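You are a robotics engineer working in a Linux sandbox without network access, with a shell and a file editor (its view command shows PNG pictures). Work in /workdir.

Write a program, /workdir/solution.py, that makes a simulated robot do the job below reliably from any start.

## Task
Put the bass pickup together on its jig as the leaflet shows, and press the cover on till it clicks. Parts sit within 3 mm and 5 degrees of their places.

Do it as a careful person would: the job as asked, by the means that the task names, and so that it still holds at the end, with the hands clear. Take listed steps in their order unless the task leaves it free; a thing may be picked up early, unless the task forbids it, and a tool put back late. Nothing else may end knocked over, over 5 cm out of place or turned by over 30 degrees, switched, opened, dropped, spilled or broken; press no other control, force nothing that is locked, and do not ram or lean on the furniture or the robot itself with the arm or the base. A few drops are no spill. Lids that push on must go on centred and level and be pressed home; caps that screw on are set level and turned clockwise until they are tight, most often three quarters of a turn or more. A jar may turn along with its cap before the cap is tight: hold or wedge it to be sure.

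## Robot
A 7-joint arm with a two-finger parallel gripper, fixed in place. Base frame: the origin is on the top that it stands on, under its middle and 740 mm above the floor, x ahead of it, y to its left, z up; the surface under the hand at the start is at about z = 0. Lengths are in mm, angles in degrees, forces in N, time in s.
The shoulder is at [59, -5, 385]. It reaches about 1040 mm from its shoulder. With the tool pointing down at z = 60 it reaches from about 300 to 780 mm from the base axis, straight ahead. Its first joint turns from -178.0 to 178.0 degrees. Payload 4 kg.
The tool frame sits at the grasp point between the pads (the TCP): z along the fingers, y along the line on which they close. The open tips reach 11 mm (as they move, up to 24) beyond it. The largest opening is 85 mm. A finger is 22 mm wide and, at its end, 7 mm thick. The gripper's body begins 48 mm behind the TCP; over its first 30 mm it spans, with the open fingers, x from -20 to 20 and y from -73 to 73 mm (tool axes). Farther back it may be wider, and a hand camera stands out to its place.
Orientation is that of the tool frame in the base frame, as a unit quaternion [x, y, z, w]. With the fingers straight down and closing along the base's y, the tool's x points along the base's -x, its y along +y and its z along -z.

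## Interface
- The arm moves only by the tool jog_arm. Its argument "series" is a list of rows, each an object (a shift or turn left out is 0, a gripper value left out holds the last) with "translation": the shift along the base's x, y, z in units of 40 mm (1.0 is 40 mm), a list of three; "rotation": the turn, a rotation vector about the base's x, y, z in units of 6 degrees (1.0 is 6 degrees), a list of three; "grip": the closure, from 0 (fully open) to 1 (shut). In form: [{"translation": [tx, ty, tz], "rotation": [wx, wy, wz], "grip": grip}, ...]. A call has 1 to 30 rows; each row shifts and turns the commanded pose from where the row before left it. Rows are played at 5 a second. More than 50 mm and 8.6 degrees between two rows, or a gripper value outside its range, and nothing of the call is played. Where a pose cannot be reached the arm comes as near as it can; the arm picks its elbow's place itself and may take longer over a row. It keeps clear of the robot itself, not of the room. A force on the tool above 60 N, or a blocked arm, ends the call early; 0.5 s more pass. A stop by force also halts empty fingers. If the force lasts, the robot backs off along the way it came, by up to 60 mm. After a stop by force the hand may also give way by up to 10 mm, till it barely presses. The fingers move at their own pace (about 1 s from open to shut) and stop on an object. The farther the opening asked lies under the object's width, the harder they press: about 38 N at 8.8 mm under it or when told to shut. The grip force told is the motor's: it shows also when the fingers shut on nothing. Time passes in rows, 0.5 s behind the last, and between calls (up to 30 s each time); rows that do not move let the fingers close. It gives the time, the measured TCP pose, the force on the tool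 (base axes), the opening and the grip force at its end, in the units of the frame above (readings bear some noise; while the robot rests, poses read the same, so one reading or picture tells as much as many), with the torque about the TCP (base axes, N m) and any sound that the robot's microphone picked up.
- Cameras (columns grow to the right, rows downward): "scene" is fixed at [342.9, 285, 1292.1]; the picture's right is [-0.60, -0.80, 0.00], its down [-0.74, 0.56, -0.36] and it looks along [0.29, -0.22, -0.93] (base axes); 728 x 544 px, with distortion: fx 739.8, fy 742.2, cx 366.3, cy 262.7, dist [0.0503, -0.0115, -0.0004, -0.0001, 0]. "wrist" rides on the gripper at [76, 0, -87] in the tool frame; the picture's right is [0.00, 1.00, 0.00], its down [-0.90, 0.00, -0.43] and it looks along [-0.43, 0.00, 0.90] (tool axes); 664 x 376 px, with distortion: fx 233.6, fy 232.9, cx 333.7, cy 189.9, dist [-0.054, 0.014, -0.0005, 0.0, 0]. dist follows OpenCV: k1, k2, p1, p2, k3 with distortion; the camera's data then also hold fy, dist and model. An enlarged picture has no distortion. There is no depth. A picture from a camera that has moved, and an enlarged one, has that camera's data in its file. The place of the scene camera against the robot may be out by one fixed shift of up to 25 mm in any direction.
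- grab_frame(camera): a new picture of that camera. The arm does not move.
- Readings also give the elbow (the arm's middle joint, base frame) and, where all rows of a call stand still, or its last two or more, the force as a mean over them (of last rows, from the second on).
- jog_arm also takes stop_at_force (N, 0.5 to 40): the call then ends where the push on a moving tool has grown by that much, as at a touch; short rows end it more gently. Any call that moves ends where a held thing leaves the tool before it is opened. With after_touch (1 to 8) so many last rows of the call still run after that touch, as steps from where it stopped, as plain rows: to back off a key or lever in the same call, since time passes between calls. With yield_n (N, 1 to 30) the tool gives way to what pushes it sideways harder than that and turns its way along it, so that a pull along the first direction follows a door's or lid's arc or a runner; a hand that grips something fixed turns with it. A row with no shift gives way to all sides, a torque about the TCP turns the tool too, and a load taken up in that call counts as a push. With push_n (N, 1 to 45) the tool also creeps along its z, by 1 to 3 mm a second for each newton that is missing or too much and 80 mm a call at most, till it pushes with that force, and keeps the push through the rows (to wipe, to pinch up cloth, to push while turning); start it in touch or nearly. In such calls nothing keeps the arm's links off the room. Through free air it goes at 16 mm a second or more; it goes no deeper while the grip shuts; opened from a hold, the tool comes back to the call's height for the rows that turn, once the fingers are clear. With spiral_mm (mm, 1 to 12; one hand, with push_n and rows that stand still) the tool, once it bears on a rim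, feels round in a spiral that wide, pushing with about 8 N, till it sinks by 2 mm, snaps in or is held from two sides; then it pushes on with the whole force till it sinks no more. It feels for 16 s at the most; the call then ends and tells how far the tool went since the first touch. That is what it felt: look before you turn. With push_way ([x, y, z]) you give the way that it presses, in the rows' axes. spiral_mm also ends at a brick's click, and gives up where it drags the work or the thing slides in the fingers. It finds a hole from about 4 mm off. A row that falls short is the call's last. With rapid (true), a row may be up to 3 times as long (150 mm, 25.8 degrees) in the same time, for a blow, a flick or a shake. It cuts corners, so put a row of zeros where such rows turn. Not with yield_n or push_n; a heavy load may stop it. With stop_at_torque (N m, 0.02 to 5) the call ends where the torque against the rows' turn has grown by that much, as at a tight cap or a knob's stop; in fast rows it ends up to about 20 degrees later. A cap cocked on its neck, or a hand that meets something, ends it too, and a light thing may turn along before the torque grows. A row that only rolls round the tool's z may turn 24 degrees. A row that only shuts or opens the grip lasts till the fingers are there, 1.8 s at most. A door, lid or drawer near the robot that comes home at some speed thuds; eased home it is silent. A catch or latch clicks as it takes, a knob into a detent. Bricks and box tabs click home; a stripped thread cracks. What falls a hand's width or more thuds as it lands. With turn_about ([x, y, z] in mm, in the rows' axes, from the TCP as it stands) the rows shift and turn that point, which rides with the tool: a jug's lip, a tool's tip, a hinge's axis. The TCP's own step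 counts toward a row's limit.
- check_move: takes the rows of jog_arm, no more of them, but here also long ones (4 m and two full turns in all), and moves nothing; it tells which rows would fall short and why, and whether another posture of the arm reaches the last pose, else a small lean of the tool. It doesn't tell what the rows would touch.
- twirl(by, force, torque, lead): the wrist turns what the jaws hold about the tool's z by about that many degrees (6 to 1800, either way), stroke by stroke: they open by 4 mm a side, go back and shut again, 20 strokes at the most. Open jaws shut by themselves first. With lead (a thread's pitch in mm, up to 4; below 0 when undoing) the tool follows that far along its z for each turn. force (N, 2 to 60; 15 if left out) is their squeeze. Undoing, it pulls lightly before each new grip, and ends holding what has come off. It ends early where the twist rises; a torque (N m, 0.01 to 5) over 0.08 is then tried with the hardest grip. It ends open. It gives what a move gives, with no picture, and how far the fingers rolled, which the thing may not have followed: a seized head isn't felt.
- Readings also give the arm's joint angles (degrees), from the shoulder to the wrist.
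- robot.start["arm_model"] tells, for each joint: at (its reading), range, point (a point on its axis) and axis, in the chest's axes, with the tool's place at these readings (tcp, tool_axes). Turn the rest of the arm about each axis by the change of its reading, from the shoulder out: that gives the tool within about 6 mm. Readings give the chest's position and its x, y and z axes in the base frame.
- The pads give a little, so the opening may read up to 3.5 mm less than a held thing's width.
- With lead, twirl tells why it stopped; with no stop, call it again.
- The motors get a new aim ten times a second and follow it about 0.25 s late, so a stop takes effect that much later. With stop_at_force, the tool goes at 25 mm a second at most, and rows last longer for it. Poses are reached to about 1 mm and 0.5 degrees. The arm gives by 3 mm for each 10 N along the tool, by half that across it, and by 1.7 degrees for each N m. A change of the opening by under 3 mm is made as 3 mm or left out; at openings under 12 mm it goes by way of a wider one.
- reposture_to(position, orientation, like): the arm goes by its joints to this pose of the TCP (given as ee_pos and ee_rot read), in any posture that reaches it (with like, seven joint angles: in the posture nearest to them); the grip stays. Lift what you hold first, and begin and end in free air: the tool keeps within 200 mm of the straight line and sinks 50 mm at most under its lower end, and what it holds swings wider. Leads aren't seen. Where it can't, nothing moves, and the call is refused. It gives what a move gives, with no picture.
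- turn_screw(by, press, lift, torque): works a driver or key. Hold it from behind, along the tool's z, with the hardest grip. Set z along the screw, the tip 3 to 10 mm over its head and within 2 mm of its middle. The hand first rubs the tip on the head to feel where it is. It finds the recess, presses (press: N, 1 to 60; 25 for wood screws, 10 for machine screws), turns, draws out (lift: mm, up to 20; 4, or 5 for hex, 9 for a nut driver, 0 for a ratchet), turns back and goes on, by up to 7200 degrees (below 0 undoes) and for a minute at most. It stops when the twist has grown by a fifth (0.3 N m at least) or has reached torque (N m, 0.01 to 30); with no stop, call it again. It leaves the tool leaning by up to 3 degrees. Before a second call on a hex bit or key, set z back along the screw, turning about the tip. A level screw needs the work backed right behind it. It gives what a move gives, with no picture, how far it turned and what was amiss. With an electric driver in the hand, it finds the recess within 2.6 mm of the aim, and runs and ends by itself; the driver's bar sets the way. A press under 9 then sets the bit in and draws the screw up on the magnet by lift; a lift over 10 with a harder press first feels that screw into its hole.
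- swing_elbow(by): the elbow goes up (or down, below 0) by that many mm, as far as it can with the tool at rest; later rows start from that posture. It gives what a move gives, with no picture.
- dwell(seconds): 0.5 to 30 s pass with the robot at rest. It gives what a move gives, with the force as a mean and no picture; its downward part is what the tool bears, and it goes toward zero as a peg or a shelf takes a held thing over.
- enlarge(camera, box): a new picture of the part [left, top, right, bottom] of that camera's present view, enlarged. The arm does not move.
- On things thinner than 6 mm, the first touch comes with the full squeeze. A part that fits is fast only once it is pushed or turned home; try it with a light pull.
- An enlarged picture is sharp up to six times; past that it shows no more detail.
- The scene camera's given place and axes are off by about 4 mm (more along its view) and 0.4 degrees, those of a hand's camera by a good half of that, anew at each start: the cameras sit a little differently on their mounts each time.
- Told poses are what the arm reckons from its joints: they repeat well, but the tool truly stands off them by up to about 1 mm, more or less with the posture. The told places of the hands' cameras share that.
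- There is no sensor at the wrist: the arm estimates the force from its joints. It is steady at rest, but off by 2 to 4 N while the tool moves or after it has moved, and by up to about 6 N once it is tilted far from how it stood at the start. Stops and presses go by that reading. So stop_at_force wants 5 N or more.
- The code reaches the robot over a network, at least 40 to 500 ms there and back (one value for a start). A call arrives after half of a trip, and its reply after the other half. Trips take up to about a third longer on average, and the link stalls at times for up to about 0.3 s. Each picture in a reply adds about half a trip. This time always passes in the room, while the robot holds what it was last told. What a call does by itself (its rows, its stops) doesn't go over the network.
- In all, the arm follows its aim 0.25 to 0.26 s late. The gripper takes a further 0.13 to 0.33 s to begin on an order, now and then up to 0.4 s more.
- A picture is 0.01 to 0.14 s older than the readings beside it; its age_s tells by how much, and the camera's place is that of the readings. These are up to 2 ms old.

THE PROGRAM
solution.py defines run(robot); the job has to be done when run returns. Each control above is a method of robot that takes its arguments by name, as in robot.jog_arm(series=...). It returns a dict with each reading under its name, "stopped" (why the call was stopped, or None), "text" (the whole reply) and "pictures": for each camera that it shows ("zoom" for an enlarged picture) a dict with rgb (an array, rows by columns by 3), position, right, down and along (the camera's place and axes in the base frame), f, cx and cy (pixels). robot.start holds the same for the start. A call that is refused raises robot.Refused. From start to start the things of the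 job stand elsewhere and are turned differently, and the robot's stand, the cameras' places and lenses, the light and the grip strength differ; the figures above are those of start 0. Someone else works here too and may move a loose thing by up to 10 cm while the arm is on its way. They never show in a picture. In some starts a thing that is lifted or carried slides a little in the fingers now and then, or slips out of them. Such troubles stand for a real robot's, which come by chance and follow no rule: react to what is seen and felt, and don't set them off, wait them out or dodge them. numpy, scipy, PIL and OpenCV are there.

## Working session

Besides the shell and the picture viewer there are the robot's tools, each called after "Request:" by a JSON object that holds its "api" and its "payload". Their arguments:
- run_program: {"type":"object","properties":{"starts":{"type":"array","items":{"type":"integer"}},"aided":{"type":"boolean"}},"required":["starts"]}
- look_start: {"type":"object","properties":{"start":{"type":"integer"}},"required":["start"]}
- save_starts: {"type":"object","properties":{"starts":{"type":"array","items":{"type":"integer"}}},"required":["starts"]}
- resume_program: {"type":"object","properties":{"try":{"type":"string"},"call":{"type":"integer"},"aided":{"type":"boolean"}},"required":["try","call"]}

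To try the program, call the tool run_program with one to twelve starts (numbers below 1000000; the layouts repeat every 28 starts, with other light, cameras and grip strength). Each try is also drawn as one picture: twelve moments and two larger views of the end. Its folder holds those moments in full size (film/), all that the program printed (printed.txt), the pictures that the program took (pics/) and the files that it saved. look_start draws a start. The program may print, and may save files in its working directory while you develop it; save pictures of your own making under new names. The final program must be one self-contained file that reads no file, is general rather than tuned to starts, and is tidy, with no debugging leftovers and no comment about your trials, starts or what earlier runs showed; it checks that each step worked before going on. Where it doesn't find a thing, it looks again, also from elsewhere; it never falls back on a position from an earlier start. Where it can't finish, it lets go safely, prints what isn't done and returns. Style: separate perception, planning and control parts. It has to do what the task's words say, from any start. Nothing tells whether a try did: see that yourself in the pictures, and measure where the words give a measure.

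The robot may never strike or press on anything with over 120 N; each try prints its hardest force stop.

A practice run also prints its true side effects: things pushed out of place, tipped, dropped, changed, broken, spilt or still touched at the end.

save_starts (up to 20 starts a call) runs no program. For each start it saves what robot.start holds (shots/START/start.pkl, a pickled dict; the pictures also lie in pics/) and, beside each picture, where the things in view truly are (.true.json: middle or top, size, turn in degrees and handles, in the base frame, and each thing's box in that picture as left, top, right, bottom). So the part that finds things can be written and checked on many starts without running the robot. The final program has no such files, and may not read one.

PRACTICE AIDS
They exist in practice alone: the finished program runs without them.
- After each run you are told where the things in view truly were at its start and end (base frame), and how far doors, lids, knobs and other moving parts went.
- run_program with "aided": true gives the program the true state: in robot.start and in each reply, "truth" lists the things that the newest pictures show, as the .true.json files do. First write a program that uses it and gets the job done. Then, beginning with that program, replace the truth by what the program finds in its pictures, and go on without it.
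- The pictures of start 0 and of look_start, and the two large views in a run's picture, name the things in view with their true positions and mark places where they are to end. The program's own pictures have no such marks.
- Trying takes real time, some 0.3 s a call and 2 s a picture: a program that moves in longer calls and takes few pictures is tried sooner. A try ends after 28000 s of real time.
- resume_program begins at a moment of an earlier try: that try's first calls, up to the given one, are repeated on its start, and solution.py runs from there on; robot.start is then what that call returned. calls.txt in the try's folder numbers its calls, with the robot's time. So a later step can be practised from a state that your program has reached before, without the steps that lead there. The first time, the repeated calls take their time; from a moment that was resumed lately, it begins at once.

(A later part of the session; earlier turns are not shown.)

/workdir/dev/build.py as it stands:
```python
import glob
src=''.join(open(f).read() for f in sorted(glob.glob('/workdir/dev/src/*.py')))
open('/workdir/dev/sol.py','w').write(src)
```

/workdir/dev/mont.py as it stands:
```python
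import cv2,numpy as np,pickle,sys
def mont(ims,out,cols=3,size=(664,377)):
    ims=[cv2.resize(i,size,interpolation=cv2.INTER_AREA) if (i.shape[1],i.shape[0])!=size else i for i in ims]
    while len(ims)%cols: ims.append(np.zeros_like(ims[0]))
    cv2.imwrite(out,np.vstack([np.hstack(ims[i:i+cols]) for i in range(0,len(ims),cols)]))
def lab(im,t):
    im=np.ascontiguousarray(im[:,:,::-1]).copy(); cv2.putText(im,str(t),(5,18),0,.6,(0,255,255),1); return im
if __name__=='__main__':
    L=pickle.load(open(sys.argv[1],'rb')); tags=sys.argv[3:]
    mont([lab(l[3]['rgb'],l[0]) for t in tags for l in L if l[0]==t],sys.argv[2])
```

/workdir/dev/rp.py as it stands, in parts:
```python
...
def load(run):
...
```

```bash
cd /workdir; cat dev/src/35_detect.py
```

```text
# ======================================================================================
# Perception: finding things on the table
# ======================================================================================

LYING_FLAT = (8, 8, 0.7, 0.1, 0.1, 8)
LYING_ANYHOW = (8, 8, 8, 8, 8, 8)
MATERIALS = {JIG: "walnut", REST: "beech", BLOCK: "beech", PLATE: "brass", BAR: "black",
             COIL: "black", COVER: "cream"}
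IN_HAND = (0.5, 0.01, 0.02, 0.02, 0.1, 0.03)
GOOD_MATCH, FAIR_MATCH = 0.55, 0.44


class TopView:
    """Pictures joined into one view from straight above, sharp at a chosen height."""

    def __init__(self, views, centre, half_size, cell=2.0):
        self.centre, self.cell = np.asarray(centre, float)[:2], cell
        self.count = 2 * int(half_size / cell) + 1
        self.layers = [(view, np.dstack([view.relative_colours(), view.free_mask()]))
                       for view in views]

    def place(self, cells):
        return (np.asarray(cells) - self.count // 2) * self.cell + self.centre

    def colours_at(self, points):
        """The colours at a grid of points, from the steepest views; zero where none sees."""
        total = np.zeros(points.shape[:-1] + (4,), np.float32)
        for view, layer in self.layers:
            local = view.local(points)
            values = sample(layer, np.clip(view.pixels(local), -2, view.size + 1))
            steepness = (view.eye[2] - points[..., 2]) / np.linalg.norm(local, axis=-1)
            weight = values[..., 3] * (local[..., 2] > 20) * steepness ** 12
            weight *= (view.focal / view.eye[2]) ** 2
            values[..., 3] = 1.0
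            total += values * weight[..., None]
        return total[..., :3] / np.maximum(total[..., 3:], 1e-12)

    def colours(self, height):
        flat = self.place(np.dstack(np.meshgrid(*[np.arange(self.count)] * 2)))
        return self.colours_at(np.dstack([flat, np.full(flat.shape[:2], height)]))

    def share(self, points, *materials):
        colours = self.colours_at(np.asarray(points, float)[None])[0]
        seen = colours.any(axis=1)
        found = sum(likeness(colours[seen], name) for name in materials)
        return float(np.minimum(found, 1).mean()) if seen.any() else 0.0

    def search(self, terms, yaws, count, apart):
        """The best places (score, x, y, yaw) of a pattern of weighted rectangles.

        A term is a map, a weight for its sum over a rectangle, and that rectangle's x and y span.
        """
        size = int(self.count * 1.42) | 1
        best, best_yaw = np.full((2, self.count, self.count), -9.0, np.float32)
        for yaw in yaws:
            warp = cv2.getRotationMatrix2D((self.count // 2,) * 2, yaw, 1.0)
            warp[:, 2] += (size - self.count) // 2
            turned, score = {}, np.zeros((size, size), np.float32)
            for layer, weight, x_span, y_span in terms:
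                if id(layer) not in turned:
                    turned[id(layer)] = cv2.warpAffine(layer, warp, (size, size))
                low, high = np.array([x_span, y_span]).T / self.cell
                kernel = tuple(int(k) | 1 for k in high - low)
                means = cv2.blur(turned[id(layer)], kernel, borderType=cv2.BORDER_CONSTANT)
                score += weight * np.roll(means, -np.round((low + high) / 2).astype(int), (1, 0))
            score = cv2.warpAffine(score, warp, best.shape, flags=cv2.WARP_INVERSE_MAP | 1)
            best_yaw[score > best] = yaw
            best = np.maximum(best, score)
        places = []
        for _ in range(count):
            _, score, _, cell = cv2.minMaxLoc(best)
            places.append((score, *self.place(cell), float(best_yaw[cell[::-1]])))
            cv2.circle(best, cell, int(apart / self.cell), -9.0, -1)
        return places


def rough_places(top, shape, base_height, count):
    """Places where a patch of the shape's colour and size lies on the table."""
    length, width, height = shape.size
    layer = likeness(top.colours(base_height + height), MATERIALS[shape])
    areas = [(length + 2 * grow) * (width + 2 * grow) for grow in (3, 9)]
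    terms = [(layer, weight, (-length / 2 - grow, length / 2 + grow),
              (-width / 2 - grow, width / 2 + grow))
             for weight, grow in ((1.0, -1), (areas[0] / (areas[1] - areas[0]), 3),
                                  (-areas[1] / (areas[1] - areas[0]), 9))]
    around = rectangle(length / 2 + 16, width / 2 + 16, 0, 6.0)[0]
    on_mat = shape in (JIG, REST, BLOCK)
    ground = ("mat",) if on_mat else ("mat", "beech", "walnut", "brass")
    things = [Thing(shape, flat_pose(x, y, base_height, yaw), score)
              for score, x, y, yaw in top.search(terms, range(0, 180, 5), count, width * 0.9)]
    return [thing for thing in things
            if thing.match > 0.25 and top.share(apply(thing.pose, around), *ground) > 0.25]


def views_of(thing, views, limit=3):
    """The views that show most of the thing, the finest first."""
    points = thing.bounds()
    useful = [view for view in views if view.shows(points).mean() > 0.4]
    return sorted(useful, key=lambda view: np.linalg.norm(view.eye - thing.middle) / view.focal)[:limit]


def along_sight(thing, view, rise):
    """The thing's pose, higher by `rise` but at the same place in the view."""
    sight = view.eye - thing.middle
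    return shifted(thing.pose, sight * rise / sight[2])


def other_way_up(thing):
    """A bar that lies on its other side in the same place; other things stay as they are."""
    shape = {BAR: BAR_ON_EDGE, BAR_ON_EDGE: BAR}.get(thing.shape)
    return [Thing(shape, thing.pose)] if shape else []


def turned_like(thing, other):
    """The thing, described from the end at which the other one is."""
    ends = [thing.pose, thing.pose @ spin((0, 0, 180))]
    return Thing(thing.shape, min(ends, key=lambda end: angle_between(end, other.pose)), thing.match)


def leaning_fit(thing, views, reach, hiders=()):
    """Fits a thing that may lean on something, from a spread of slopes."""
    def tipped(start, roll, pitch, shift=0.0):
        centre = pose(thing.shape.size[2] / 2 * EZ)
        return Thing(thing.shape, start @ centre @ pose((shift, 0, 0), turn((roll, pitch, 0))) @ inverse(centre))

    slopes = ((3, 0, 0), (9, 0, -8), (9, 0, 8), (14, 0, -13), (14, 0, 13), (14, 0, 0), (6, 20, 0),
              (6, -20, 0), (12, 0, -24), (12, 0, 24), (-4, 0, -15), (-4, 0, 15), (2, 38, 0), (2, -38, 0))
    guesses = [tipped(along_sight(thing, views[0], rise), roll, pitch) for rise, roll, pitch in slopes]
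    best = best_fit(guesses, views, LYING_ANYHOW, reach, 0.92, hiders=hiders)
    if 0.4 < best.match < 0.92:
        guesses = [tipped(best.pose, 0, pitch, shift) for shift in (0, -5, 5) for pitch in (0, -5, 5)]
        guesses += [tipped(best.pose, roll, 0) for roll in (-14, 14)]
        best = best_fit(guesses, views, LYING_ANYHOW, reach * 0.7, 0.92, hiders=hiders)
    return best


def settle(thing, views, hiders=(), reach=6.0):
    """Fits a roughly placed thing: lying flat if that matches, else leaning on something."""
    views = views_of(thing, views)
    if not views:
        return Thing(thing.shape, thing.pose)
    shifts = [(0, 0), (-10, 0), (10, 0), (0, -10), (0, 10), (-20, 0), (20, 0)]
    guesses = [Thing(thing.shape, thing.pose @ flat_pose(*shift))
               for shift in shifts if np.all(np.abs(shift) < thing.shape.size[:2] / 5)]
    best = best_fit(guesses, views, LYING_FLAT, reach, 0.85, hiders=hiders)
    if thing.shape in (JIG, REST, BLOCK):
        return best
    if clearance(best.solids, list(hiders), 1.0) < -3:
        best.match -= 0.15
    for guess in other_way_up(thing) if best.match < 0.85 else []:
        other = fit(guess, views, LYING_FLAT, reach, hiders=hiders)
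        best = other if other.match > best.match + 0.08 else best
    if best.match < 0.82:
        leaning = leaning_fit(thing, views, reach, hiders)
        if leaning.match > best.match + 0.12 and leaning.bounds()[:, 2].min() > -4:
            best = leaning
    return best


def plainest(thing, views, hiders=()):
    """A fitted thing as level, or else as only sloping lengthwise, unless it clearly is not."""
    level = levelled(thing.pose)
    slope = -np.degrees(np.arcsin(thing.pose[2, 0]))
    for start, pitch in ((level, 0.01), (level @ spin((0, slope, 0)), 5.0)):
        start = Thing(thing.shape, shifted(start, thing.middle - Thing(thing.shape, start).middle))
        plain = fit(start, views, (3, 3, 3, 0.01, pitch, 3), 1.5, level[:3, :3], hiders)
        slight = np.abs(start.bounds() - thing.bounds()).max() < 1.0
        if plain.match > thing.match - (0.25 if slight else 0.06):
            return plain
    return thing


def fit_in_hand(part, tool, views, overlap, bumped):
    """Fits a held part where it was gripped, or else where it has slid down between the pads.

    After it has bumped into something, it may also have swung round the line between the pads.
    """
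    axes = tool[:3, :3]
    best = fit(part, views, IN_HAND, 2.0, axes)
    if best.match < 0.85 and bumped:
        pinch = pose(part.middle + (part.shape.size[2] - overlap) / 2 * part.pose[:3, 2], axes)
        guesses = [Thing(part.shape, pinch @ spin(swing * EY) @ inverse(pinch) @ part.pose)
                   for swing in (-2, 2, -5, 5, -9, 9)]
        swung = best_fit(guesses, views, (0.5, 0.01, 0.1, 0.02, 1.5, 0.03), 1.5, 0.95, axes)
        best = swung if swung.match > best.match + 0.1 else best
    if best.match < 0.85 and overlap > 6.0:
        guesses = [Thing(part.shape, raised(part.pose, -slide)) for slide in np.arange(1.5, overlap - 1, 1.5)]
        slid = best_fit(guesses, views, (0.05, 0.01, 1.0, 0.02, 0.3, 0.03), 1.5, 0.95, axes)
        best = slid if slid.match > best.match + 0.1 else best
    return best


def overlaps(thing, others):
    """Whether the thing's middle lies in the room that another one takes up."""
    for other in others:
        local = apply(inverse(other.pose), thing.middle)
        low, high = other.shape.blocks[0]
        twin = 8.0 * (thing.kind is other.kind)
        if np.all(local[:2] > low[:2] - 1) and np.all(local < high + (1, 1, 1 + twin)):
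            return True
    return False


def find_things(top, views, shape, wanted, known=(), levels=(0.0,), least_match=GOOD_MATCH):
    """Up to `wanted` things of a shape that are not among the known ones, the best first."""
    rough = [thing for level in levels for thing in rough_places(top, shape, level, wanted + 2)]
    parts = [thing for thing in known if thing.shape not in (JIG, REST, BLOCK, PLATE)]
    fitted = []
    for thing in rough:
        if not overlaps(thing, parts + [other for other in fitted if other.match > 0.8]):
            thing = settle(thing, views, solids_of(known))
            fitted += [] if overlaps(thing, known) else [thing]
    chosen = []
    for thing in sorted(fitted, key=lambda thing: -thing.match):
        if thing.match > least_match and not overlaps(thing, chosen):
            chosen.append(thing)
    if shape is REST:
        chosen = [with_rails_placed(top, thing) for thing in chosen]
    return chosen[:wanted]


def with_rails_placed(top, rest):
    """The rest is nearly symmetric; the bars lie on the half that holds the long rails."""
    xs, ys = np.meshgrid(np.arange(-30, 31, 4), np.arange(-62, -8, 3))
    points = np.c_[xs.ravel(), ys.ravel(), np.full(xs.size, RAIL_TOP)]
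    turns = [rest.pose, rest.pose @ spin((0, 0, 180))]
    return Thing(REST, min(turns, key=lambda frame: top.share(apply(frame, points), "beech")),
                 rest.match)


def sheet_scores(top, frames):
    """For many poses of the leaflet: how well its lower edge and its sides part paper from mat.

    One of the sides may be out of sight, or stand against the floor.
    """
    lower = np.outer(np.linspace(-200, 200, 16), EX)
    side = np.outer(np.linspace(8, 130, 16), EY)
    bands = np.array([[edge + 9 * inward, edge - 11 * inward] for edge, inward in
                      ((lower, EY), (side - 210 * EX, EX), (side + 210 * EX, -EX))])
    colours = top.colours_at(np.array([apply(frame, bands.reshape(-1, 3)) for frame in frames]))
    colours = colours.reshape(-1, *bands.shape)
    parted = (likeness(colours[:, :, 0], "paper") * likeness(colours[:, :, 1], "mat")).mean(2)
    return parted[:, 0] * parted[:, 1:].max(1) * (0.8 + 0.2 * parted[:, 1:].min(1))


def find_leaflet(top, views):
    """The leaflet: a white edge on the mat that ends in the sheet's side, as a table's edge does not."""
    colours = top.colours(0.0)
    terms = [(likeness(colours, "paper"), 1.0, (-170, 170), (1, 15)),
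             (likeness(colours, "mat"), 1.0, (-170, 170), (-15, -3))]
    frames = [flat_pose(x, y, 1.0, yaw) @ flat_pose(slide, 0, 0, skew) @ spin(LEAFLET_SLOPE * EX)
              for _, x, y, yaw in top.search(terms, range(0, 360, 3), 16, 90)
              for slide in range(-120, 121, 6) for skew in (-1.5, 1.5)]
    for index in np.argsort(-sheet_scores(top, frames))[:8]:
        leaflet = fit(Thing(LEAFLET, frames[index]), views, (15, 15, 1, 0.3, 0.3, 4), 12.0)
        if leaflet.match > 0.7 and sheet_scores(top, [leaflet.pose])[0] > 0.4:
            return [leaflet]
    return []


def mat_outline(top):
    """The outline of the mat, which covers the table, as far as it is in view."""
    green = (likeness(top.colours(0.0), "mat") > 0.5).astype(np.uint8)
    cells = cv2.findNonZero(cv2.morphologyEx(green, cv2.MORPH_OPEN, np.ones((9, 9), np.uint8)))
    return None if cells is None else cv2.convexHull(top.place(cells).astype(np.float32))


def depth_inside(outline, point):
    return cv2.pointPolygonTest(outline, (float(point[0]), float(point[1])), True)


def open_mat(top, outline, spots):
    """Those of the spots that lie on bare mat, well inside its edges."""
    ring = np.vstack([circle(0, radius, 16)[0] for radius in (20, 45, 70)])
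    return [spot for spot in spots if depth_inside(outline, spot) > 85 and top.share(spot + ring, "mat") > 0.6]


# ======================================================================================
# Perception: pole pieces, which mirror their surroundings but for a bright top
# ======================================================================================

STANDING = (4, 4, 0.6, 0.1, 0.1, 0.1)
SUNK = (3, 3, 3, 0.1, 0.1, 0.1)
GLINT_HEIGHTS = np.arange(6.0, 78.0, 2.0)
FAINT_STREAK, CLEAR_STREAK = 0.3, 0.45


def glint_map(view):
    """How much the small bright patches of a picture stand out, and the pixels where they peak."""
    grain = view.eye[2] / view.focal
    disc = cv2.getStructuringElement(cv2.MORPH_ELLIPSE, (int(15 / grain) | 1,) * 2)
    patches = cv2.morphologyEx(view.shine, cv2.MORPH_TOPHAT, disc)
    patches = cv2.GaussianBlur(patches, (0, 0), 1.6 / grain) * view.free_mask()
    peaks = (patches == cv2.dilate(patches, disc)) & (patches > 0.1)
    return patches, np.argwhere(peaks)[:, ::-1]


def rays_through(view, pixels):
    return np.c_[(pixels - view.centre) / view.focal, np.ones(len(pixels))] @ view.pose[:3, :3].T


def bright_solids(known):
    """The known things that a pole piece does not stand out against, with a margin."""
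    solids = [solid for thing in known if thing.kind in (LEAFLET, COVER, POLE) for solid in thing.solids]
    solids += [solid for thing in known if thing.shape in (JIG, PLATE) for solid in thing.solids[1:]]
    return [(frame, block + [[-2.5], [2.5]]) for frame, block in solids]


def glints(views, known):
    """Points in space that are bright in several views and on no known thing; the likeliest first."""
    solids, bright, maps = solids_of(known), bright_solids(known), [glint_map(view) for view in views]
    found = []
    for index, view in enumerate(views):
        rays = rays_through(view, maps[index][1])
        rays = rays[rays[:, 2] < -0.8 * np.hypot(*rays[:, :2].T)]
        if not len(rays):
            continue
        points = view.eye + rays[:, None] * ((GLINT_HEIGHTS - view.eye[2]) / rays[:, 2:])[..., None]
        flat = points.reshape(-1, 3)
        seen = np.reshape([other.shows(flat, solids) & other.shows(2 * flat - other.eye, bright)
                           for other in views], (len(views), *points.shape[:2]))
        values = np.array([sample(patches, np.clip(other.pixels(other.local(points)), 0, other.size))
                           for other, (patches, _) in zip(views, maps)])
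        scores = np.sum(np.sqrt(np.maximum(values, 0)) * seen, 0) / (seen.sum(0) + 1.0)
        scores = (scores + 0.5 * np.where(seen, values, 9.0).min(0)) * seen[index]
        found += [(row.max(), ray[row.argmax()]) for row, ray in zip(scores, points) if row.max() > 0.25]
    chosen = []
    for score, point in sorted(found, key=lambda entry: -entry[0])[:200]:
        if (all(np.linalg.norm(point - other) > 15 for _, other in chosen)
                and clearance([(pose(point), box(0.1, 0.1, 0.1))], solids, 5.0) > 2.5):
            level = ground_under(point, solids)
            likely = abs(point[2] - level - 25) < 6 or point[2] - level < 12
            chosen.append((score * (1.0 if likely else 0.6) * (0.7 if level else 1.0), point))
    return [point for _, point in sorted(chosen, key=lambda entry: -entry[0])]


def ground_under(point, solids):
    """The height of the highest surface under a point."""
    heights = [0.0]
    for frame, block in solids:
        x, y, z = apply(inverse(frame), point)
        if z > block[1, 2] and np.all(np.clip((x, y), *block[:, :2]) == (x, y)):
            heights.append(apply(frame, (x, y, block[1, 2]))[2])
    return max(heights)


def streak_contrast(views, middles, axes):
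    """For many poles on their sides: by how much each is brighter than what is round it."""
    along = np.linspace(-10, 10, 5)[:, None] * axes[:, None]
    contrasts = []
    for view in views:
        sight = unit(view.eye - middles)
        side = unit(np.cross(axes, sight))[:, None]
        lit = unit(np.cross(axes, np.cross(sight + EZ, axes)))
        crest, line = (middles + 3.6 * lit)[:, None], middles[:, None] + along
        tip = 14.5 * axes[:, None] + np.linspace(-1.5, 1.5, 5)[:, None] * side
        points = np.concatenate([crest + along - 1.2 * side, crest + along + 1.2 * side,
                                 line - 5.2 * side, line + 5.2 * side, crest - tip, crest + tip], axis=1)
        pixels = np.clip(view.pixels(view.local(points)), 0, view.size)
        values = sample(view.shine, pixels).reshape(-1, 6, 5)
        bright, dark = values[:, :2].mean(1), values[:, 2:].mean(2)
        contrasts.append(0.7 * (bright.min(1) - dark.max(1)) + 0.3 * (bright.mean(1) - dark.mean(1)))
    return np.mean(contrasts, axis=0)


def lying_pole(middle, views, rise, slope):
    """The pole on its side that shows best near a point, within some rise and slope."""
    random = np.random.default_rng(0)
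    limits = np.array([13, 13, rise, 90, slope])
    trials = random.uniform(-1, 1, (4000, 5)) * limits
    for spread in 0.12 * 0.6 ** np.arange(6):
        yaw, pitch = np.radians(trials[:, 3:].T)
        axes = np.c_[np.cos(yaw) * np.cos(pitch), np.sin(yaw) * np.cos(pitch), -np.sin(pitch)]
        contrasts = streak_contrast(views, middle + trials[:, :3], axes)
        best = trials[np.argsort(-contrasts)[:20]]
        trials = np.vstack([best, np.repeat(best, 60, 0) + random.normal(0, spread, (1200, 5)) * limits])
    frame = flat_pose(*middle + best[0, :3], best[0, 3]) @ spin(best[0, 4] * EY) @ pose(-POLE_RADIUS * EZ)
    return Thing(LYING_POLE, frame, contrasts.max())


def bare_mat_round(pole, view, solids):
    """The least share of mat on any side of a fallen pole; a streak on a larger thing has little."""
    colours, frame, shares = view.relative_colours(), levelled(pole.pose, 0.0), [1.0]
    ends = np.array(list(itertools.product((21, 23, 25), (-3, 0, 3), (0,))))
    sides = np.array(list(itertools.product((-10, -5, 0, 5, 10), (10, 13), (0,))))
    for patch in (ends, -ends, sides, -sides):
        points = apply(frame, patch)
        points = points[view.shows(points, solids + pole.solids)]
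        if len(points) > 3:
            shares.append(likeness(sample(colours, view.pixels(view.local(points))), "mat").mean())
    return float(min(shares))


def standing_pole(glint, level, views, solids):
    """The upright pole piece that fits best under a point, or under a glint close to it."""
    patches, peaks = glint_map(views[-1])
    rays = rays_through(views[-1], peaks[np.argsort(-patches[peaks[:, 1], peaks[:, 0]])[:4]])
    tops = views[-1].eye + rays * (level + POLE_LENGTH - views[-1].eye[2]) / rays[:, 2:]
    tops = [glint] + [top for top in tops if np.hypot(*(top - glint)[:2]) < 18]
    guesses = [Thing(POLE, flat_pose(*top[:2], level)) for top in tops]
    return best_fit(guesses, views, STANDING, 4.0, 0.7, hiders=solids)


def find_pole(glint, views, solids):
    """The pole piece, standing or fallen, whose bright top is near a point; or None."""
    level, under_top = ground_under(glint, solids), glint[2] - POLE_LENGTH
    pole = standing_pole(glint, level, views, solids)
    if pole.match > GOOD_MATCH + 0.05 * (under_top < level - 9):
        return pole
    pole = lying_pole(np.append(glint[:2], level + POLE_RADIUS), views, 0.0, 0.0)
    if len(views) > 1:
        leaning = lying_pole(glint - POLE_RADIUS * EZ, views, 9.0, 60.0)
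        if (leaning.match > 1.4 * pole.match and tilt_of(leaning.pose) > 15
                and abs(clearance(leaning.solids, solids + [TABLE])) < 3):
            pole = leaning
    if pole.match < CLEAR_STREAK + 0.1 and under_top > -4:
        sunk = fit(Thing(POLE, flat_pose(*glint[:2], under_top)), views, SUNK, 4.0, hiders=solids)
        if sunk.match > 0.68:
            return sunk
    if pole.match > FAINT_STREAK and (level > 0 or bare_mat_round(pole, views[-1], solids) > 0.4):
        return pole
    return None
```

```bash
cd /workdir; awk '/===== pole piece 1/{f=1} /===== pole piece 4/{f=0} f' runs/048_start115/log.txt | grep -v -E "survey|feel|shut gap|look_at_hold" | cut -c1-170 | head -50; cat dev/rpics.py; ls runs/048_start115/pics | tail -3;  ls runs/048_start115/pics | wc -l
```

```text
329  659 ===== pole piece 1
331  662 choose pole piece grip 0 end 0 cost 0.0 open 26 polar [388.   0.  38.  -0.  -0.  -0.]
337  678 look_again pole piece [449.1   4.    0.2] y-0 t0.0 m0.89 | e[0.1 0.  0.2] y-71 t0 [0.0, 26.0] mv 1.5
353  704 PRINT pole piece 1: DROPPED
366  724 inspect m0.42 [0.09 0.51 2.51] r[-0.  0.  0.]
366  724 check False pla[20, 37] bar[22, 30] bar[22, 30] pie[42, 53] coi[30, 44]
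379  743 search [ 581. -107.   65.] -> pole piece [ 590.3 -155.9   -0. ] y-0 t0.0 m0.66 | e[-1.7  0.1 -0. ] y15 t0 [0.0, 26.0]; pole piece [561.4 -28.4  -0. ] y-0 t0.0 m0
381  750 choose pole piece grip 0 end -15 cost 0.0 open 26 polar [270.  11.  38.   4.   0.  -0.]
387  768 look_again pole piece [326.7  51.3   0. ] y0 t0.0 m0.69 | e[-0.3  0.3  0. ] y37 t0 [0.0, 26.0] mv 1.7
409  803 lower 14.3 at [ 2.42 -4.08 22.11] r[-0.7 -0.3 -0. ]
424  822 lower 14.1 at [ 2.42 -2.7  21.91] r[-0.5 -0.5 -0.3]
438  839 lower 14.2 at [-1.04 -0.93 22.01] r[0.  0.  0.2]
453  859 lower -1.6 at [0.31 0.53 6.51] r[-0.2 -0.  -0.3]
466  880 inspect m0.87 [ 0.18  0.93 -0.26] r[-0.  0. -0.]
466  880 check True pla[20, 37] bar[22, 30] bar[22, 30] pie[22, 48]
466  880 ===== pole piece 2
467  880 choose pole piece grip 0 end 60 cost 0.1 open 26 polar [553. -16.  38. -44.  -0.  -0.]
473  895 look_again pole piece [ 591.9 -155.8    0.3] y-0 t0.0 m0.71 | e[-0.1  0.2  0.3] y15 t0 [0.0, 26.0] mv 1.6
495  930 lower -2.3 at [0.38 0.07 5.53] r[-0.1 -0.1 -0.1]
508  950 inspect m0.83 [0.28 1.13 0.42] r[-0.  0. -0.]
508  950 check True pla[20, 37] bar[22, 30] bar[22, 30] pie[22, 48] pie[22, 48]
508  950 ===== pole piece 3
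510  953 choose pole piece grip 0 end 75 cost 0.5 open 26 polar [502.  -3.  38. -72.  -0.   0.]
517  969 look_again fallen pole piece [557. -33.   8.] y-10 t0.0 m0.42 | e[-5. -7.  8.] y15 t90 [-2.0, 10.0] mv 10.3
518  969 choose fallen pole piece grip 1 end None cost 12.3 open 15 polar [476.  -4.  36.  -6.  -0.  15.]
524  984 look_again GONE fallen pole piece [557. -33.   8.] y-10 t0.0 m0.78 | e[-5. -7.  8.] y15 t90 [-2.0, 10.0]
536 1002 search [557. -33.  12.] -> fallen pole piece [561.5 -26.5   0. ] y66 t0.0 m0.58 | e[-0.5 -0.5  0. ] y-89 t90 [-2.0, 10.0]; fallen pole piece [541.   15.4   0. ] 
542 1002 choose fallen pole piece grip 1 end None cost 1.9 open 24 polar [ 502.   -3.   25. -111.    0.    0.]
549 1025 look_again GONE fallen pole piece [561.5 -26.5   0. ] y66 t0.0 m0.58 | e[-0.5 -0.5  0. ] y-89 t90 [-2.0, 10.0]
680 1323 search [562. -27.   4.] -> pole piece [595.2 -84.   43.7] y-0 t0.0 m0.66 | e[10.2  5.  21.7] y-45 t0 [22.0, 48.0]; fallen pole piece [540.8  14.5   0. ] y104 t0.
682 1326 choose pole piece grip 0 end 15 cost 0.0 open 26 polar [542.  -9.  82.  -6.   0.  -0.]
688 1338 look_again GONE pole piece [595.2 -84.   43.7] y-0 t0.0 m0.66 | e[10.2  5.  21.7] y-45 t0 [22.0, 48.0]
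809 1600 search [595. -84.  57.] -> pole piece [597.2 -83.9  43.7] y0 t0.0 m0.57 | e[12.2  5.1 21.7] y-45 t0 [22.0, 48.0]
810 1600 choose pole piece grip 0 end 15 cost 0.0 open 26 polar [544.  -9.  82.  -6.  -0.   0.]
816 1615 look_again GONE pole piece [597.2 -83.9  43.7] y0 t0.0 m0.57 | e[12.2  5.1 21.7] y-45 t0 [22.0, 48.0]
944 1893 search [597. -84.  57.] -> pole piece [595.5 -84.   43.7] y-0 t0.0 m0.67 | e[10.5  5.  21.7] y-45 t0 [22.0, 48.0]
946 1896 choose pole piece grip 0 end 15 cost 0.0 open 26 polar [542.  -9.  82.  -6.   0.  -0.]
952 1908 look_again GONE pole piece [595.5 -84.   43.7] y-0 t0.0 m0.67 | e[10.5  5.  21.7] y-45 t0 [22.0, 48.0]
1060 2129 search [595. -84.  57.] -> fallen pole piece [616.5 -25.3   7. ] y35 t0.0 m0.46 | e[54.5  0.7  7. ] y60 t90 [-2.0, 10.0]
1060 2129 PRINT pole piece 3: no pole piece stays where it is seen
1169 2375 choose fallen pole piece grip 1 end None cost 0.6 open 24 polar [481.   2.  25. -78.   0.   0.]
1175 2390 look_again fallen pole piece [541.6  16.3   0. ] y-77 t0.0 m0.63 | e[0.6 0.3 0. ] y87 t90 [-1.0, 9.0] mv 1.6
1189 2417 park [501.   5.  25.   0.  -0.  -0.]
1207 2443 search [558.  47.   4.] -> fallen pole piece [471.1  63.   13.7] y-64 t0.0 m0.35 | e[-87.9  16.   13.7] y20 t90 [-1.0, 9.0]; fallen pole piece [559.8  46.7   0.
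1208 2443 choose fallen pole piece grip 0 end None cost 6.1 open 24 polar [420.   7.  40. -71.   0. -30.]
1216 2464 look_again GONE fallen pole piece [471.1  63.   13.7] y-64 t0.0 m0.35 | e[-87.9  16.   13.7] y20 t90 [-1.0, 9.0]
1331 2712 search [471.  63.  18.] -> fallen pole piece [559.5  47.    0. ] y8 t0.0 m0.66 | e[0.5 0.  0. ] y-88 t90 [-1.0, 9.0]
1333 2718 choose fallen pole piece grip 0 end None cost 0.3 open 24 polar [514.   5.  26.   3.   0. -30.]
1341 2733 look_again fallen pole piece [562.8  47.6   0. ] y11 t0.0 m0.38 | e[3.8 0.6 0. ] y-85 t90 [-1.0, 9.0] mv 3.3
1357 2770 park [341.  -0.  29. -93.   0.  60.]
"""Views from the pictures that a plain run saved."""
import sys,json; sys.path.insert(0,'/workdir/dev')
from rp import *
def picture(f):
    j=json.load(open(f[:-4]+'.json')); j['rgb']=cv2.imread(f)[...,::-1].copy(); return j
def views(run,mount=None):
    d=glob.glob(f'/workdir/runs/{run}*')[0]; return {int(os.path.basename(f)[:3]):f for f in sorted(glob.glob(d+'/pics/*.png')) if 'scene' not in f}
class Replay:
    """Eyes for saved pictures; the tool's pose follows from the told mount."""
    def __init__(s,run):
        s.F=views(run); d=os.path.dirname(s.F[1]); 
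        s.mount=s.told=pose((76,0,-87),Rotation.from_matrix(np.array([[0,1,0],[-.9,0,-.43],[-.43,0,.9]]).T).as_matrix())
    def view(s,i,gap=85.2):
        v=View(picture(s.F[i])); v.tool=v.pose@inverse(s.told); v.pose=v.tool@s.mount; v.hiders=[(v.tool,b) for b in finger_blocks(gap)]; return v
    def calibrate(s,i):
        v=s.view(i); v.pose,v.hiders=s.told,[]; pads=pads_shape(85.2); fits=[]
        for shift in itertools.product((0,-3.5,3.5),repeat=3):
            m,q=fit_motion([Thing(pads,pose(shift))],[v],(9,9,9,2,2,2),2.5,pivot=v.eye+shift); fits.append((q,m@pose(shift)))
            if q>.9: break
        q,m=max(fits,key=lambda e:e[0]); s.mount=inverse(m)@s.told; return q
998_zoom.png
999_zoom.json
999_zoom.png
4218
```

```bash
cd /workdir; cat dev/src/30_vision.py dev/src/40_eyes.py
```

```text
# ======================================================================================
# Perception: pictures
# ======================================================================================

# Colours against the green mat: log(red / green), log(blue / green), their spreads, and the
# range of log(green).
COLOURS = {
    "mat": (0.00, 0.00, 0.06, 0.06, (-1.0, 0.45)),
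    "walnut": (0.52, -0.13, 0.08, 0.10, (-0.7, 0.15)),
    "beech": (0.43, -0.19, 0.07, 0.08, (0.1, 0.75)),
    "brass": (0.48, -0.72, 0.14, 0.24, (-0.6, 1.1)),
    "black": (0.24, 0.15, 0.09, 0.10, (-1.6, -0.05)),
    "cream": (0.30, -0.03, 0.06, 0.06, (0.35, 1.1)),
    "paper": (0.25, 0.08, 0.07, 0.08, (0.45, 1.5)),
}


class View:
    """A picture without distortion, with the camera's place and what blocks its sight."""

    def __init__(self, picture):
        self.focal = float(picture["f"])
        self.centre = np.array([picture["cx"], picture["cy"]], float)
        axes = np.array([picture["right"], picture["down"], picture["along"]], float).T
        self.pose = pose(picture["position"], Rotation.from_matrix(axes).as_matrix())
        self.hiders = []
        self.rgb = self._undistorted(picture).astype(np.float32)
        self.size = np.array(self.rgb.shape[1::-1])
        self.smooth = cv2.GaussianBlur(self.rgb, (0, 0), 0.6 if "dist" in picture else 1.0)
        self.shine = np.log(self.smooth[..., 2] + 8.0)   # steel stands out most in blue

    def _undistorted(self, picture):
        rgb = np.ascontiguousarray(picture["rgb"])
        if picture.get("dist") is None:
            return rgb
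        (cx, cy), f = self.centre, self.focal
        lens = np.array([[f, 0, cx], [0, picture.get("fy", f), cy], [0, 0, 1]])
        ideal = np.array([[f, 0, cx], [0, f, cy], [0, 0, 1]])
        maps = cv2.initUndistortRectifyMap(lens, np.array(picture["dist"], float), None, ideal,
                                           rgb.shape[1::-1], cv2.CV_32FC1)
        return cv2.remap(rgb, *maps, cv2.INTER_CUBIC, borderMode=cv2.BORDER_REPLICATE)

    @property
    def eye(self):
        return self.pose[:3, 3]

    def local(self, points):
        return apply(inverse(self.pose), points)

    def pixels(self, local):
        return local[..., :2] / np.maximum(local[..., 2:], 1.0) * self.focal + self.centre

    def contains(self, pixels, border=3):
        return np.all((pixels > border) & (pixels < self.size - 1 - border), axis=-1)

    def shows(self, points, hiders=()):
        """Which of the points lie in the picture with nothing in front of them."""
        local = self.local(points)
        free = self.contains(self.pixels(local)) & (local[:, 2] > 20)
        for frame, block in self.hiders + list(hiders):
            back = inverse(frame)
            free &= ~crosses(block, apply(back, points), apply(back, self.eye))
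        return free

    def free_mask(self):
        mask = np.ones(self.rgb.shape[:2], np.uint8)
        for frame, block in self.hiders:
            outline = self.pixels(self.local(apply(frame, corners(block))))
            cv2.fillConvexPoly(mask, cv2.convexHull(np.clip(outline, -4e3, 4e3).astype(np.int32)), 0)
        return cv2.erode(mask, np.ones((5, 5), np.uint8), borderValue=0).astype(np.float32)

    def relative_colours(self):
        """The picture divided by the mat's colour, which takes out exposure and colour cast."""
        rgb = self.rgb + 4.0
        soft = cv2.blur(rgb, (5, 5))[::3, ::3].reshape(-1, 3)
        redness = soft[:, 0] / soft[:, 1]
        lit = soft[:, 1] > 30
        greenest = np.percentile(redness[lit], 3) if lit.any() else 1.0
        mat = lit & (redness < greenest + 0.08) & (soft[:, 2] < soft[:, 1])
        return rgb / (np.median(soft[mat], axis=0) if mat.any() else np.median(soft, axis=0))


def sample(image, pixels):
    flat = pixels.reshape(len(pixels), -1, 2).astype(np.float32)
    values = cv2.remap(image, flat, None, cv2.INTER_LINEAR, borderMode=cv2.BORDER_REPLICATE)
    return values.reshape(pixels.shape[:-1] + image.shape[2:])


def likeness(colours, name):
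    """From 0 to 1: how much colours that are relative to the mat look like a material."""
    red, blue, red_spread, blue_spread, (dark, light) = COLOURS[name]
    r, g, b = np.moveaxis(np.log(np.maximum(colours, 1e-3)), -1, 0)
    off = ((r - g - red) / red_spread) ** 2 + ((b - g - blue) / blue_spread) ** 2
    off += ((g - np.clip(g, dark, light)) / 0.08) ** 2
    return (1 / (1 + (off / 2.5) ** 3)).astype(np.float32)


# ======================================================================================
# Perception: fitting models to the edges in pictures
# ======================================================================================

@dataclass
class Edges:
    """Model points and, for each, the plane through the eye in which its edge was found."""

    view: View
    points: np.ndarray
    normals: np.ndarray
    found: np.ndarray
    grain: float

    def misfit(self, motion=np.eye(4)):
        return dot(self.normals, apply(motion, self.points) - self.view.eye)


def find_edges(view, things, reach, hiders=()):
    """Looks across each visible model edge, up to `reach` mm, for the nearest clear step."""
    points, tangents = [], []
    for thing in things:
        outline, shows = thing.shape.contour(apply(inverse(thing.pose), view.eye))
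        outline = apply(thing.pose, outline)
        others = solids_of(other for other in things if other is not thing)
        shows &= view.shows(outline, list(hiders) + others)
        points.append(outline[shows])
        tangents.append(thing.shape.tangent[shows] @ thing.pose[:3, :3].T)
    points, tangents = np.vstack(points), np.vstack(tangents)
    if len(points) < 6:
        return None
    local = view.local(points)
    grain = float(np.median(local[:, 2])) / view.focal
    pixels = view.pixels(local)
    along = unit(view.pixels(view.local(points + 0.1 * tangents)) - pixels)
    across = along[:, ::-1] * (1, -1)
    span = int(np.clip(reach / grain, 2, 60))
    offsets = np.arange(-span - 2, span + 3)
    stagger = np.array([-1, 0, 1]) * np.clip(0.4 / grain, 0.7, 3.0)
    grid = (pixels[:, None, None] + along[:, None, None] * stagger[:, None, None]
            + across[:, None, None] * offsets[:, None])
    profile = sample(view.smooth, grid).mean(1)
    step = np.linalg.norm(profile[:, 2:] - profile[:, :-2], axis=2)
    step /= profile.mean((1, 2))[:, None] + 25.0
    before, here, after = step[:, :-2], step[:, 1:-1], step[:, 2:]
    peaks = here * (here >= before) * (here >= after)
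    best = np.arange(len(points)), (peaks * np.exp(-(offsets[2:-2] / span) ** 2)).argmax(1)
    bend = np.minimum(before[best] - 2 * here[best] + after[best], -1e-6)
    shift = offsets[2:-2][best[1]] + np.clip(0.5 * (before[best] - after[best]) / bend, -0.5, 0.5)
    seen = pixels + across * shift[:, None]
    rays = np.c_[(seen - view.centre) / view.focal, np.ones(len(seen))]
    normals = unit(np.cross(rays, np.c_[along, 0 * shift])) @ view.pose[:3, :3].T
    return Edges(view, points, normals, (peaks[best] > 0.045) & view.contains(seen), grain)


def edge_weights(edges, misfit, reach):
    scale = max(0.25 * reach, 0.6 * edges.grain)
    return edges.found / (1 + (misfit / scale) ** 2) ** 2 / (0.2 + edges.grain) ** 2


def match_of(all_edges):
    """The share of the visible model edges that lie on edges in the pictures."""
    hits = sum(np.sum(e.found & (np.abs(e.misfit()) < 0.22 + 0.55 * e.grain)) / e.grain ** 2
               for e in all_edges)
    count = sum(len(e.points) / e.grain ** 2 for e in all_edges)
    return float(hits / count) if count else 0.0


def narrowing(reach):
    """Search widths from the given one down to a fine one."""
    return np.geomspace(max(reach, 0.9), 0.7, 3 + int(reach > 1.6) + 2 * int(reach > 3.5))


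def fit_motion(things, views, spread, reach, axes=np.eye(3), hiders=(), pivot=None):
    """The one rigid motion that lays the things on their edges, and how well they then match.

    `spread` tells how far the shifts along `axes` and the turns about them may be trusted to go.
    """
    pivot = things[0].middle if pivot is None else pivot
    stiffness = np.diag(np.asarray(spread, float) ** -2)
    change, motion = np.zeros(6), np.eye(4)

    def moved_edges(width):
        moved = [Thing(thing.shape, motion @ thing.pose) for thing in things]
        return [e for e in (find_edges(view, moved, width, hiders) for view in views) if e]

    for width in narrowing(reach):
        all_edges = moved_edges(width)
        centre = apply(motion, pivot)
        rows = [(e, e.misfit(), np.c_[e.normals @ axes,
                                      np.radians(np.cross(e.points - centre, e.normals) @ axes)])
                for e in all_edges]
        step = np.zeros(6)
        for softness in (3.0, 2.0, 1.0, 1.0):
            matrix, vector = stiffness.copy(), stiffness @ change
            for edges, misfit, slope in rows:
                weights = edge_weights(edges, misfit + slope @ step, width * softness)
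                matrix += slope.T @ (slope * weights[:, None])
                vector += slope.T @ (weights * misfit)
            step = -np.linalg.solve(matrix, vector)
        change += step
        motion = pose(pivot + axes @ change[:3], turn(axes @ change[3:])) @ pose(-pivot)
    return motion, match_of(moved_edges(0.7))


def fit(thing, views, spread, reach, axes=np.eye(3), hiders=()):
    motion, match = fit_motion([thing], views, spread, reach, axes, hiders)
    return Thing(thing.shape, motion @ thing.pose, match)


def best_fit(guesses, views, spread, reach, enough, axes=np.eye(3), hiders=()):
    """Fits one guess after the other until one matches well enough; gives the best."""
    best = None
    for guess in guesses:
        result = fit(guess, views, spread, reach, axes, hiders)
        if best is None or result.match > best.match + 0.02:
            best = result
        if best.match >= enough:
            break
    return best


# ======================================================================================
# Perception: the hand's camera
# ======================================================================================

class Eyes:
    """Takes pictures with the hand's camera."""

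    def __init__(self, robot, arm):
        self.robot, self.arm = robot, arm
        self.lens = View(robot.grab_frame(camera="wrist")["pictures"]["wrist"])
        self.told_mount = self.mount = inverse(arm.tool) @ self.lens.pose

    def _view(self, picture):
        view = View(picture)
        view.tool = pose(self.arm.tool[:3, 3], (view.pose @ inverse(self.told_mount))[:3, :3])
        view.pose = view.tool @ self.mount
        view.hiders = [(view.tool, block) for block in finger_blocks(self.arm.gap)]
        return view

    def calibrate(self):
        """Finds how the camera truly sits on the hand from a picture of the open pads."""
        span = box(14, self.arm.gap / 2 + 12, (-32, 18))
        view = self.close(apply(self.arm.tool, corners(span)))
        view.pose, view.hiders = self.told_mount, []
        pads, fits = pads_shape(self.arm.gap), []
        for shift in itertools.product((0, -3.5, 3.5), repeat=3):
            motion, match = fit_motion([Thing(pads, pose(shift))], [view], (9, 9, 9, 2, 2, 2),
                                       2.5, pivot=view.eye + shift)
            fits.append((match, motion @ pose(shift)))
            if match > 0.9:
                break
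        match, motion = max(fits, key=lambda entry: entry[0])
        self.mount = inverse(motion) @ self.told_mount
        return match

    def wide(self):
        return self._view(self.robot.grab_frame(camera="wrist")["pictures"]["wrist"])

    def _pixels(self, points):
        camera = self.arm.tool @ self.mount
        return self.lens.pixels(apply(inverse(camera), points))

    def faces(self, point):
        """Whether a point is near, well inside the picture and not behind the fingers."""
        local, eye = apply(inverse(self.arm.tool), point[None]), self.mount[:3, 3]
        hidden = any(crosses(block + [[-8.0], [8.0]], local, eye)[0]
                     for block in finger_blocks(self.arm.gap))
        sight = apply(self.arm.tool, eye) - point
        return (not hidden and self.lens.contains(self._pixels(point[None]), 35)[0]
                and np.linalg.norm(sight) < 360 and 12 < np.degrees(np.arccos(unit(sight)[2])) < 45)

    def close(self, points):
        """An enlarged picture of the part of the view that holds the points."""
        pixels, size = self._pixels(points), self.lens.size - 1
        low, high = np.clip(pixels.min(0), 0, size), np.clip(pixels.max(0), 0, size)
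        half = size / 2 * max(((high - low) / size).max(), 1 / 6)
        middle = np.clip((low + high) / 2, half, size - half)
        frame = [int(round(value)) for value in (*(middle - half), *(middle + half))]
        return self._view(self.robot.enlarge(camera="wrist", box=frame)["pictures"]["zoom"])
```

```bash
cd /workdir; n=0; for d in runs/03[3-9]_* runs/04[35]_* runs/048_start11[3467]; do [ -f $d/printed.txt ] && n=$((n+1)); done; echo $n; cat runs/03[3-9]_*/printed.txt runs/04[35]_*/printed.txt runs/048_*/printed.txt | grep slipped | sed 's/ [0-9]:/:/' | sort | uniq -c; grep -h -A4 "held thing left" runs/03[79]_*/log.txt runs/04[358]_*/log.txt | grep -E "EVENT|search" | cut -c1-190
```

```text
53
      1 Stopped: the part slipped out of the fingers. Not done: pole piece 4, cover pressed on.
      6 base plate on the jig: the part slipped out of the fingers
      1 cover pressed on: the part slipped out of the fingers
      7 ferrite bar: the part slipped out of the fingers
      4 pole piece: the part slipped out of the fingers
 47  111 EVENT jog_arm stopped in row 18: the held thing left the tool; t | [602.9, -125.2, 66.8] 
 67  139 search [ 603. -125.   44.] -> base plate [ 609.6 -106.    20. ] y18 t0.5 m0.98 | e[ 0.6 -1.  -6. ] y0 t0 [20.0, 37.0]
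 53  148 EVENT jog_arm stopped in row 1: the held thing left the tool; th | [591.1, 98.6, 33.1] 
 70  175 search [607.  89.   8.] -> base plate [608.7  89.3   5.1] y146 t3.8 m0.83 | e[ 0.5 -0.6 -4.9] y0 t4 [0.0, 26.0]
 49  114 EVENT jog_arm stopped in row 15: the held thing left the tool; t | [666.5, -61.9, 65.9] 
 69  139 search [667. -62.  43.] -> base plate [678.6 -36.1  10.1] y1 t33.0 m0.91 | e[-0.4 -4.5 -5.4] y0 t33 [0.0, 35.0]
 86  167 EVENT jog_arm stopped in row 5: the held thing left the tool; th | [674.0, -31.0, 68.7] 
100  184 search [675. -42.  49.] -> base plate [677.9 -32.2  -1.1] y0 t0.0 m0.95 | e[-1.1 -2.2 -7.1] y0 t0 [0.0, 17.0]
338  557 EVENT jog_arm stopped in row 4: the held thing left the tool; th | [410.5, -544.0, 68.2] 
137  265 EVENT jog_arm stopped in row 10: the held thing left the tool; t | [721.3, -35.0, 65.3] 
151  285 search [721. -35.  41.] -> ferrite bar [742.2 -15.5   9.2] y169 t14.2 m0.59 | e[1.6 0.3 0.1] y-1 t90 [8.0, 18.0]
178  336 EVENT jog_arm stopped in row 27: the held thing left the tool; t | [628.1, 4.4, 61.9] 
327  629 EVENT jog_arm stopped in row 5: the held thing left the tool; th | [680.1, 54.6, 57.4] 
350  668 search [640.   4.   6.] -> ferrite bar [683.2  59.2  -1.2] y42 t1.4 m0.89 | e[-0.7  0.2 -1.2] y0 t180 [0.0, 8.0]
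544  994 EVENT jog_arm stopped in row 10: the held thing left the tool; t | [575.1, -96.9, 84.4] 
570 1034 search [575. -97.  59.] -> pole piece [513.2 -83.    0. ] y0 t0.0 m0.75 | e[-0.8  0.   0. ] y-50 t0 [0.0, 26.0]; pole piece [565.7 -66.7  -0. ] y-0 t0.0 m0.82 | e[-0.3  0.3 -0. ] y-
720 1288 EVENT jog_arm stopped in row 8: the held thing left the tool; th | [522.0, -185.9, 82.3] 
743 1324 search [ 414. -226.    8.] -> cover [ 489.9 -205.5    0.6] y3 t0.0 m0.93 | e[-0.1  0.5  0.9] y-0 t0 [0.0, 24.0]
 87  161 EVENT jog_arm stopped in row 13: the held thing left the tool; t | [744.8, 5.3, 71.7] 
101  178 search [747.   5.  47.] -> ferrite bar [808.   68.5  12.3] y2 t3.7 m0.96 | e[ 0.3  1.5 -1.7] y3 t0 [14.0, 22.0]; ferrite bar [759.7  29.8  13.3] y-5 t12.4 m0.97 | e[-0.2 -0.2  0.2] 
 56  136 EVENT jog_arm stopped in row 27: the held thing left the tool; t | [294.9, -444.7, 67.4] 
 76  162 search [ 295. -446.   44.] -> base plate [ 300.5 -441.5   23.4] y108 t3.2 m0.93 | e[-0.4  0.4 -5.6] y-0 t3 [20.0, 44.0]
292  506 EVENT jog_arm stopped in row 15: the held thing left the tool; t | [648.1, -17.9, 81.0] 
307  524 search [649. -18.  55.] -> pole piece [643.4  17.    0. ] y-0 t0.0 m0.88 | e[-0.6  1.   0. ] y-88 t0 [0.0, 26.0]
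281  444 EVENT jog_arm stopped in row 1: the held thing left the tool; th | [714.9, -25.4, 31.3] 
296  462 search [687. -35.   4.] -> ferrite bar [687.8 -35.6   0.7] y2 t5.5 m0.83 | e[ 0.7 -0.2  0.6] y-0 t0 [0.0, 8.0]
162  382 EVENT jog_arm stopped in row 2: the held thing left the tool; th | [512.3, -139.1, 58.6] 
182  408 search [ 495. -139.   35.] -> base plate [ 495.5 -134.8   24.3] y5 t4.4 m0.91 | e[ 0.2  0.1 -5.7] y0 t4 [20.0, 46.0]
388  740 EVENT jog_arm stopped in row 12: the held thing left the tool; t | [260.6, -308.7, 124.6] heard: thud
403  759 search [ 263. -312.  101.] -> ferrite bar [ 251.5 -316.1    0.1] y122 t0.0 m0.73 | e[ 0.5 -0.1  0.1] y-1 t0 [0.0, 8.0]
486  902 EVENT jog_arm stopped in row 14: the held thing left the tool; t | [353.3, -431.0, 78.9] 
501  919 search [ 353. -431.   53.] -> fallen pole piece [ 332.3 -363.4    0. ] y47 t0.0 m0.68 | e[0.3 0.6 0. ] y-87 t90 [-1.0, 9.0]; fallen pole piece [ 386.9 -405.     0. ] y48 t0.0 m0.64 
```

```bash
cd /workdir; cat > dev/t19.py <<'E'
import sys,json; sys.path.insert(0,'/workdir/dev')
from rpics import *
d='/workdir/runs/048_start115/pics'
F=sorted(glob.glob(d+'/*.json'),key=lambda f:int(os.path.basename(f).split('_')[0]))
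for f in F[:260]:
    j=json.load(open(f)); p=np.array(j['position']); a=np.array(j['along']); hit=p+a*(4-p[2])/a[2]
    if 'zoom' in f and np.hypot(*(hit[:2]-(560,-28)))<25: print(os.path.basename(f),p.round(),hit.round(),round(j['f']))
E
python3 dev/t19.py; sed -n 1,30p dev/rp.py
```

```text
178_zoom.json [686. -37. 246.] [572. -30.   4.] 671
187_zoom.json [694.   4. 136.] [578. -28.   4.] 851
289_zoom.json [671. -45. 170.] [574. -44.   4.] 502
404_zoom.json [658. -53. 220.] [554. -51.   4.] 743
417_zoom.json [680. -32. 247.] [565. -28.   4.] 672
509_zoom.json [645. -34. 193.] [545. -35.   4.] 609
551_zoom.json [661. -36. 197.] [569. -36.   4.] 695
565_zoom.json [ 580. -102.  162.] [561. -29.   4.] 1386
573_zoom.json [584. -38. 176.] [553. -33.   4.] 1323
598_zoom.json [529. -96. 150.] [556. -32.   4.] 1378
611_zoom.json [651. -31. 248.] [535. -26.   4.] 679
636_zoom.json [665. -52. 256.] [545. -43.   4.] 1404
690_zoom.json [687. -34. 257.] [566. -28.   4.] 1382
691_zoom.json [687. -34. 257.] [566. -28.   4.] 1386
692_zoom.json [687. -34. 257.] [566. -28.   4.] 1380
693_zoom.json [687. -34. 257.] [566. -28.   4.] 1384
694_zoom.json [687. -34. 257.] [566. -28.   4.] 1388
695_zoom.json [687. -34. 257.] [566. -28.   4.] 1348
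696_zoom.json [687. -34. 257.] [566. -28.   4.] 1388
697_zoom.json [687. -34. 257.] [566. -28.   4.] 1387
698_zoom.json [687. -34. 257.] [566. -28.   4.] 1402
699_zoom.json [687. -34. 257.] [566. -28.   4.] 1240
700_zoom.json [687. -34. 257.] [566. -28.   4.] 1384
723_zoom.json [688. -56. 256.] [567. -45.   4.] 1386
825_zoom.json [703. -32. 257.] [582. -26.   4.] 1402
826_zoom.json [703. -32. 257.] [582. -26.   4.] 1386
827_zoom.json [703. -32. 257.] [582. -26.   4.] 1377
828_zoom.json [703. -32. 257.] [582. -26.   4.] 1404
829_zoom.json [703. -32. 257.] [582. -26.   4.] 1373
830_zoom.json [703. -32. 257.] [582. -26.   4.] 1389
831_zoom.json [703. -32. 257.] [582. -26.   4.] 1403
832_zoom.json [703. -32. 257.] [582. -26.   4.] 1381
833_zoom.json [703. -32. 257.] [582. -26.   4.] 1384
834_zoom.json [703. -32. 257.] [582. -26.   4.] 1390
835_zoom.json [703. -32. 257.] [582. -26.   4.] 1397
import sys,pickle,glob,time; sys.path.insert(0,'/workdir/dev')
import build
from wrap import *
from mont import mont,lab
def load(run):
    d=glob.glob(f'/workdir/runs/{run}*')[0]
    st,calls=pickle.load(open(d+'/rec.pkl','rb'))
    class A: pass
    a=A(); r=A(); r.start=st; r.grab_frame=lambda camera: st if 'pictures' in st and 'wrist' in st['pictures'] else calls[0][2]; a.tool=pose(st['ee_pos'],Rotation.from_quat(st['ee_rot']).as_matrix()); a.gap=85.2
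    eyes=Eyes(r,a); meta={}
    if os.path.exists(d+'/mount.npy'): eyes.mount=np.load(d+'/mount.npy')
    for i,(n,k,r) in enumerate(calls,1):
        if not isinstance(r,dict): continue
        if n in('grab_frame','enlarge'): meta[i]=(a.tool,a.gap)
        elif 'ee_pos' in r: a.tool=pose(r['ee_pos'],Rotation.from_quat(r['ee_rot']).as_matrix()); a.gap=r['finger_gap']
    class Lazy:
        def __contains__(s,i): return i in meta
        def __iter__(s): return iter(meta)
        def __getitem__(s,i):
            n,k,r=calls[i-1]; a.tool,a.gap=meta[i]; v=eyes._view(list(r['pictures'].values())[0]); v.gap=a.gap; v.kind=n; v.truth=r.get('truth'); v.eyes=eyes; return v
    V=Lazy()
    T=list({(t['name'],tuple(t['centre'])):t for c in calls if isinstance(c[2],dict) for t in c[2].get('truth',[])}.values())
    return V,T,calls
def draw(v,things,hiders=(),text='',scale=1):
    im=cv2.resize(np.clip(v.rgb,0,255).astype(np.uint8),None,fx=scale,fy=scale,interpolation=cv2.INTER_CUBIC)
    for t in things:
        e=find_edges(v,[t],0.7,list(hiders)+solids_of(o for o in things if o is not t))
        if not e: continue
        good=e.found&(np.abs(e.misfit())<0.22+0.55*e.grain)
        for p,g in zip((v.pixels(v.local(e.points))+.5)*scale-.5,good): cv2.circle(im,(int(p[0]*16),int(p[1]*16)),14,(0,255,0) if g else (255,0,255),-1,cv2.LINE_AA,4)
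```

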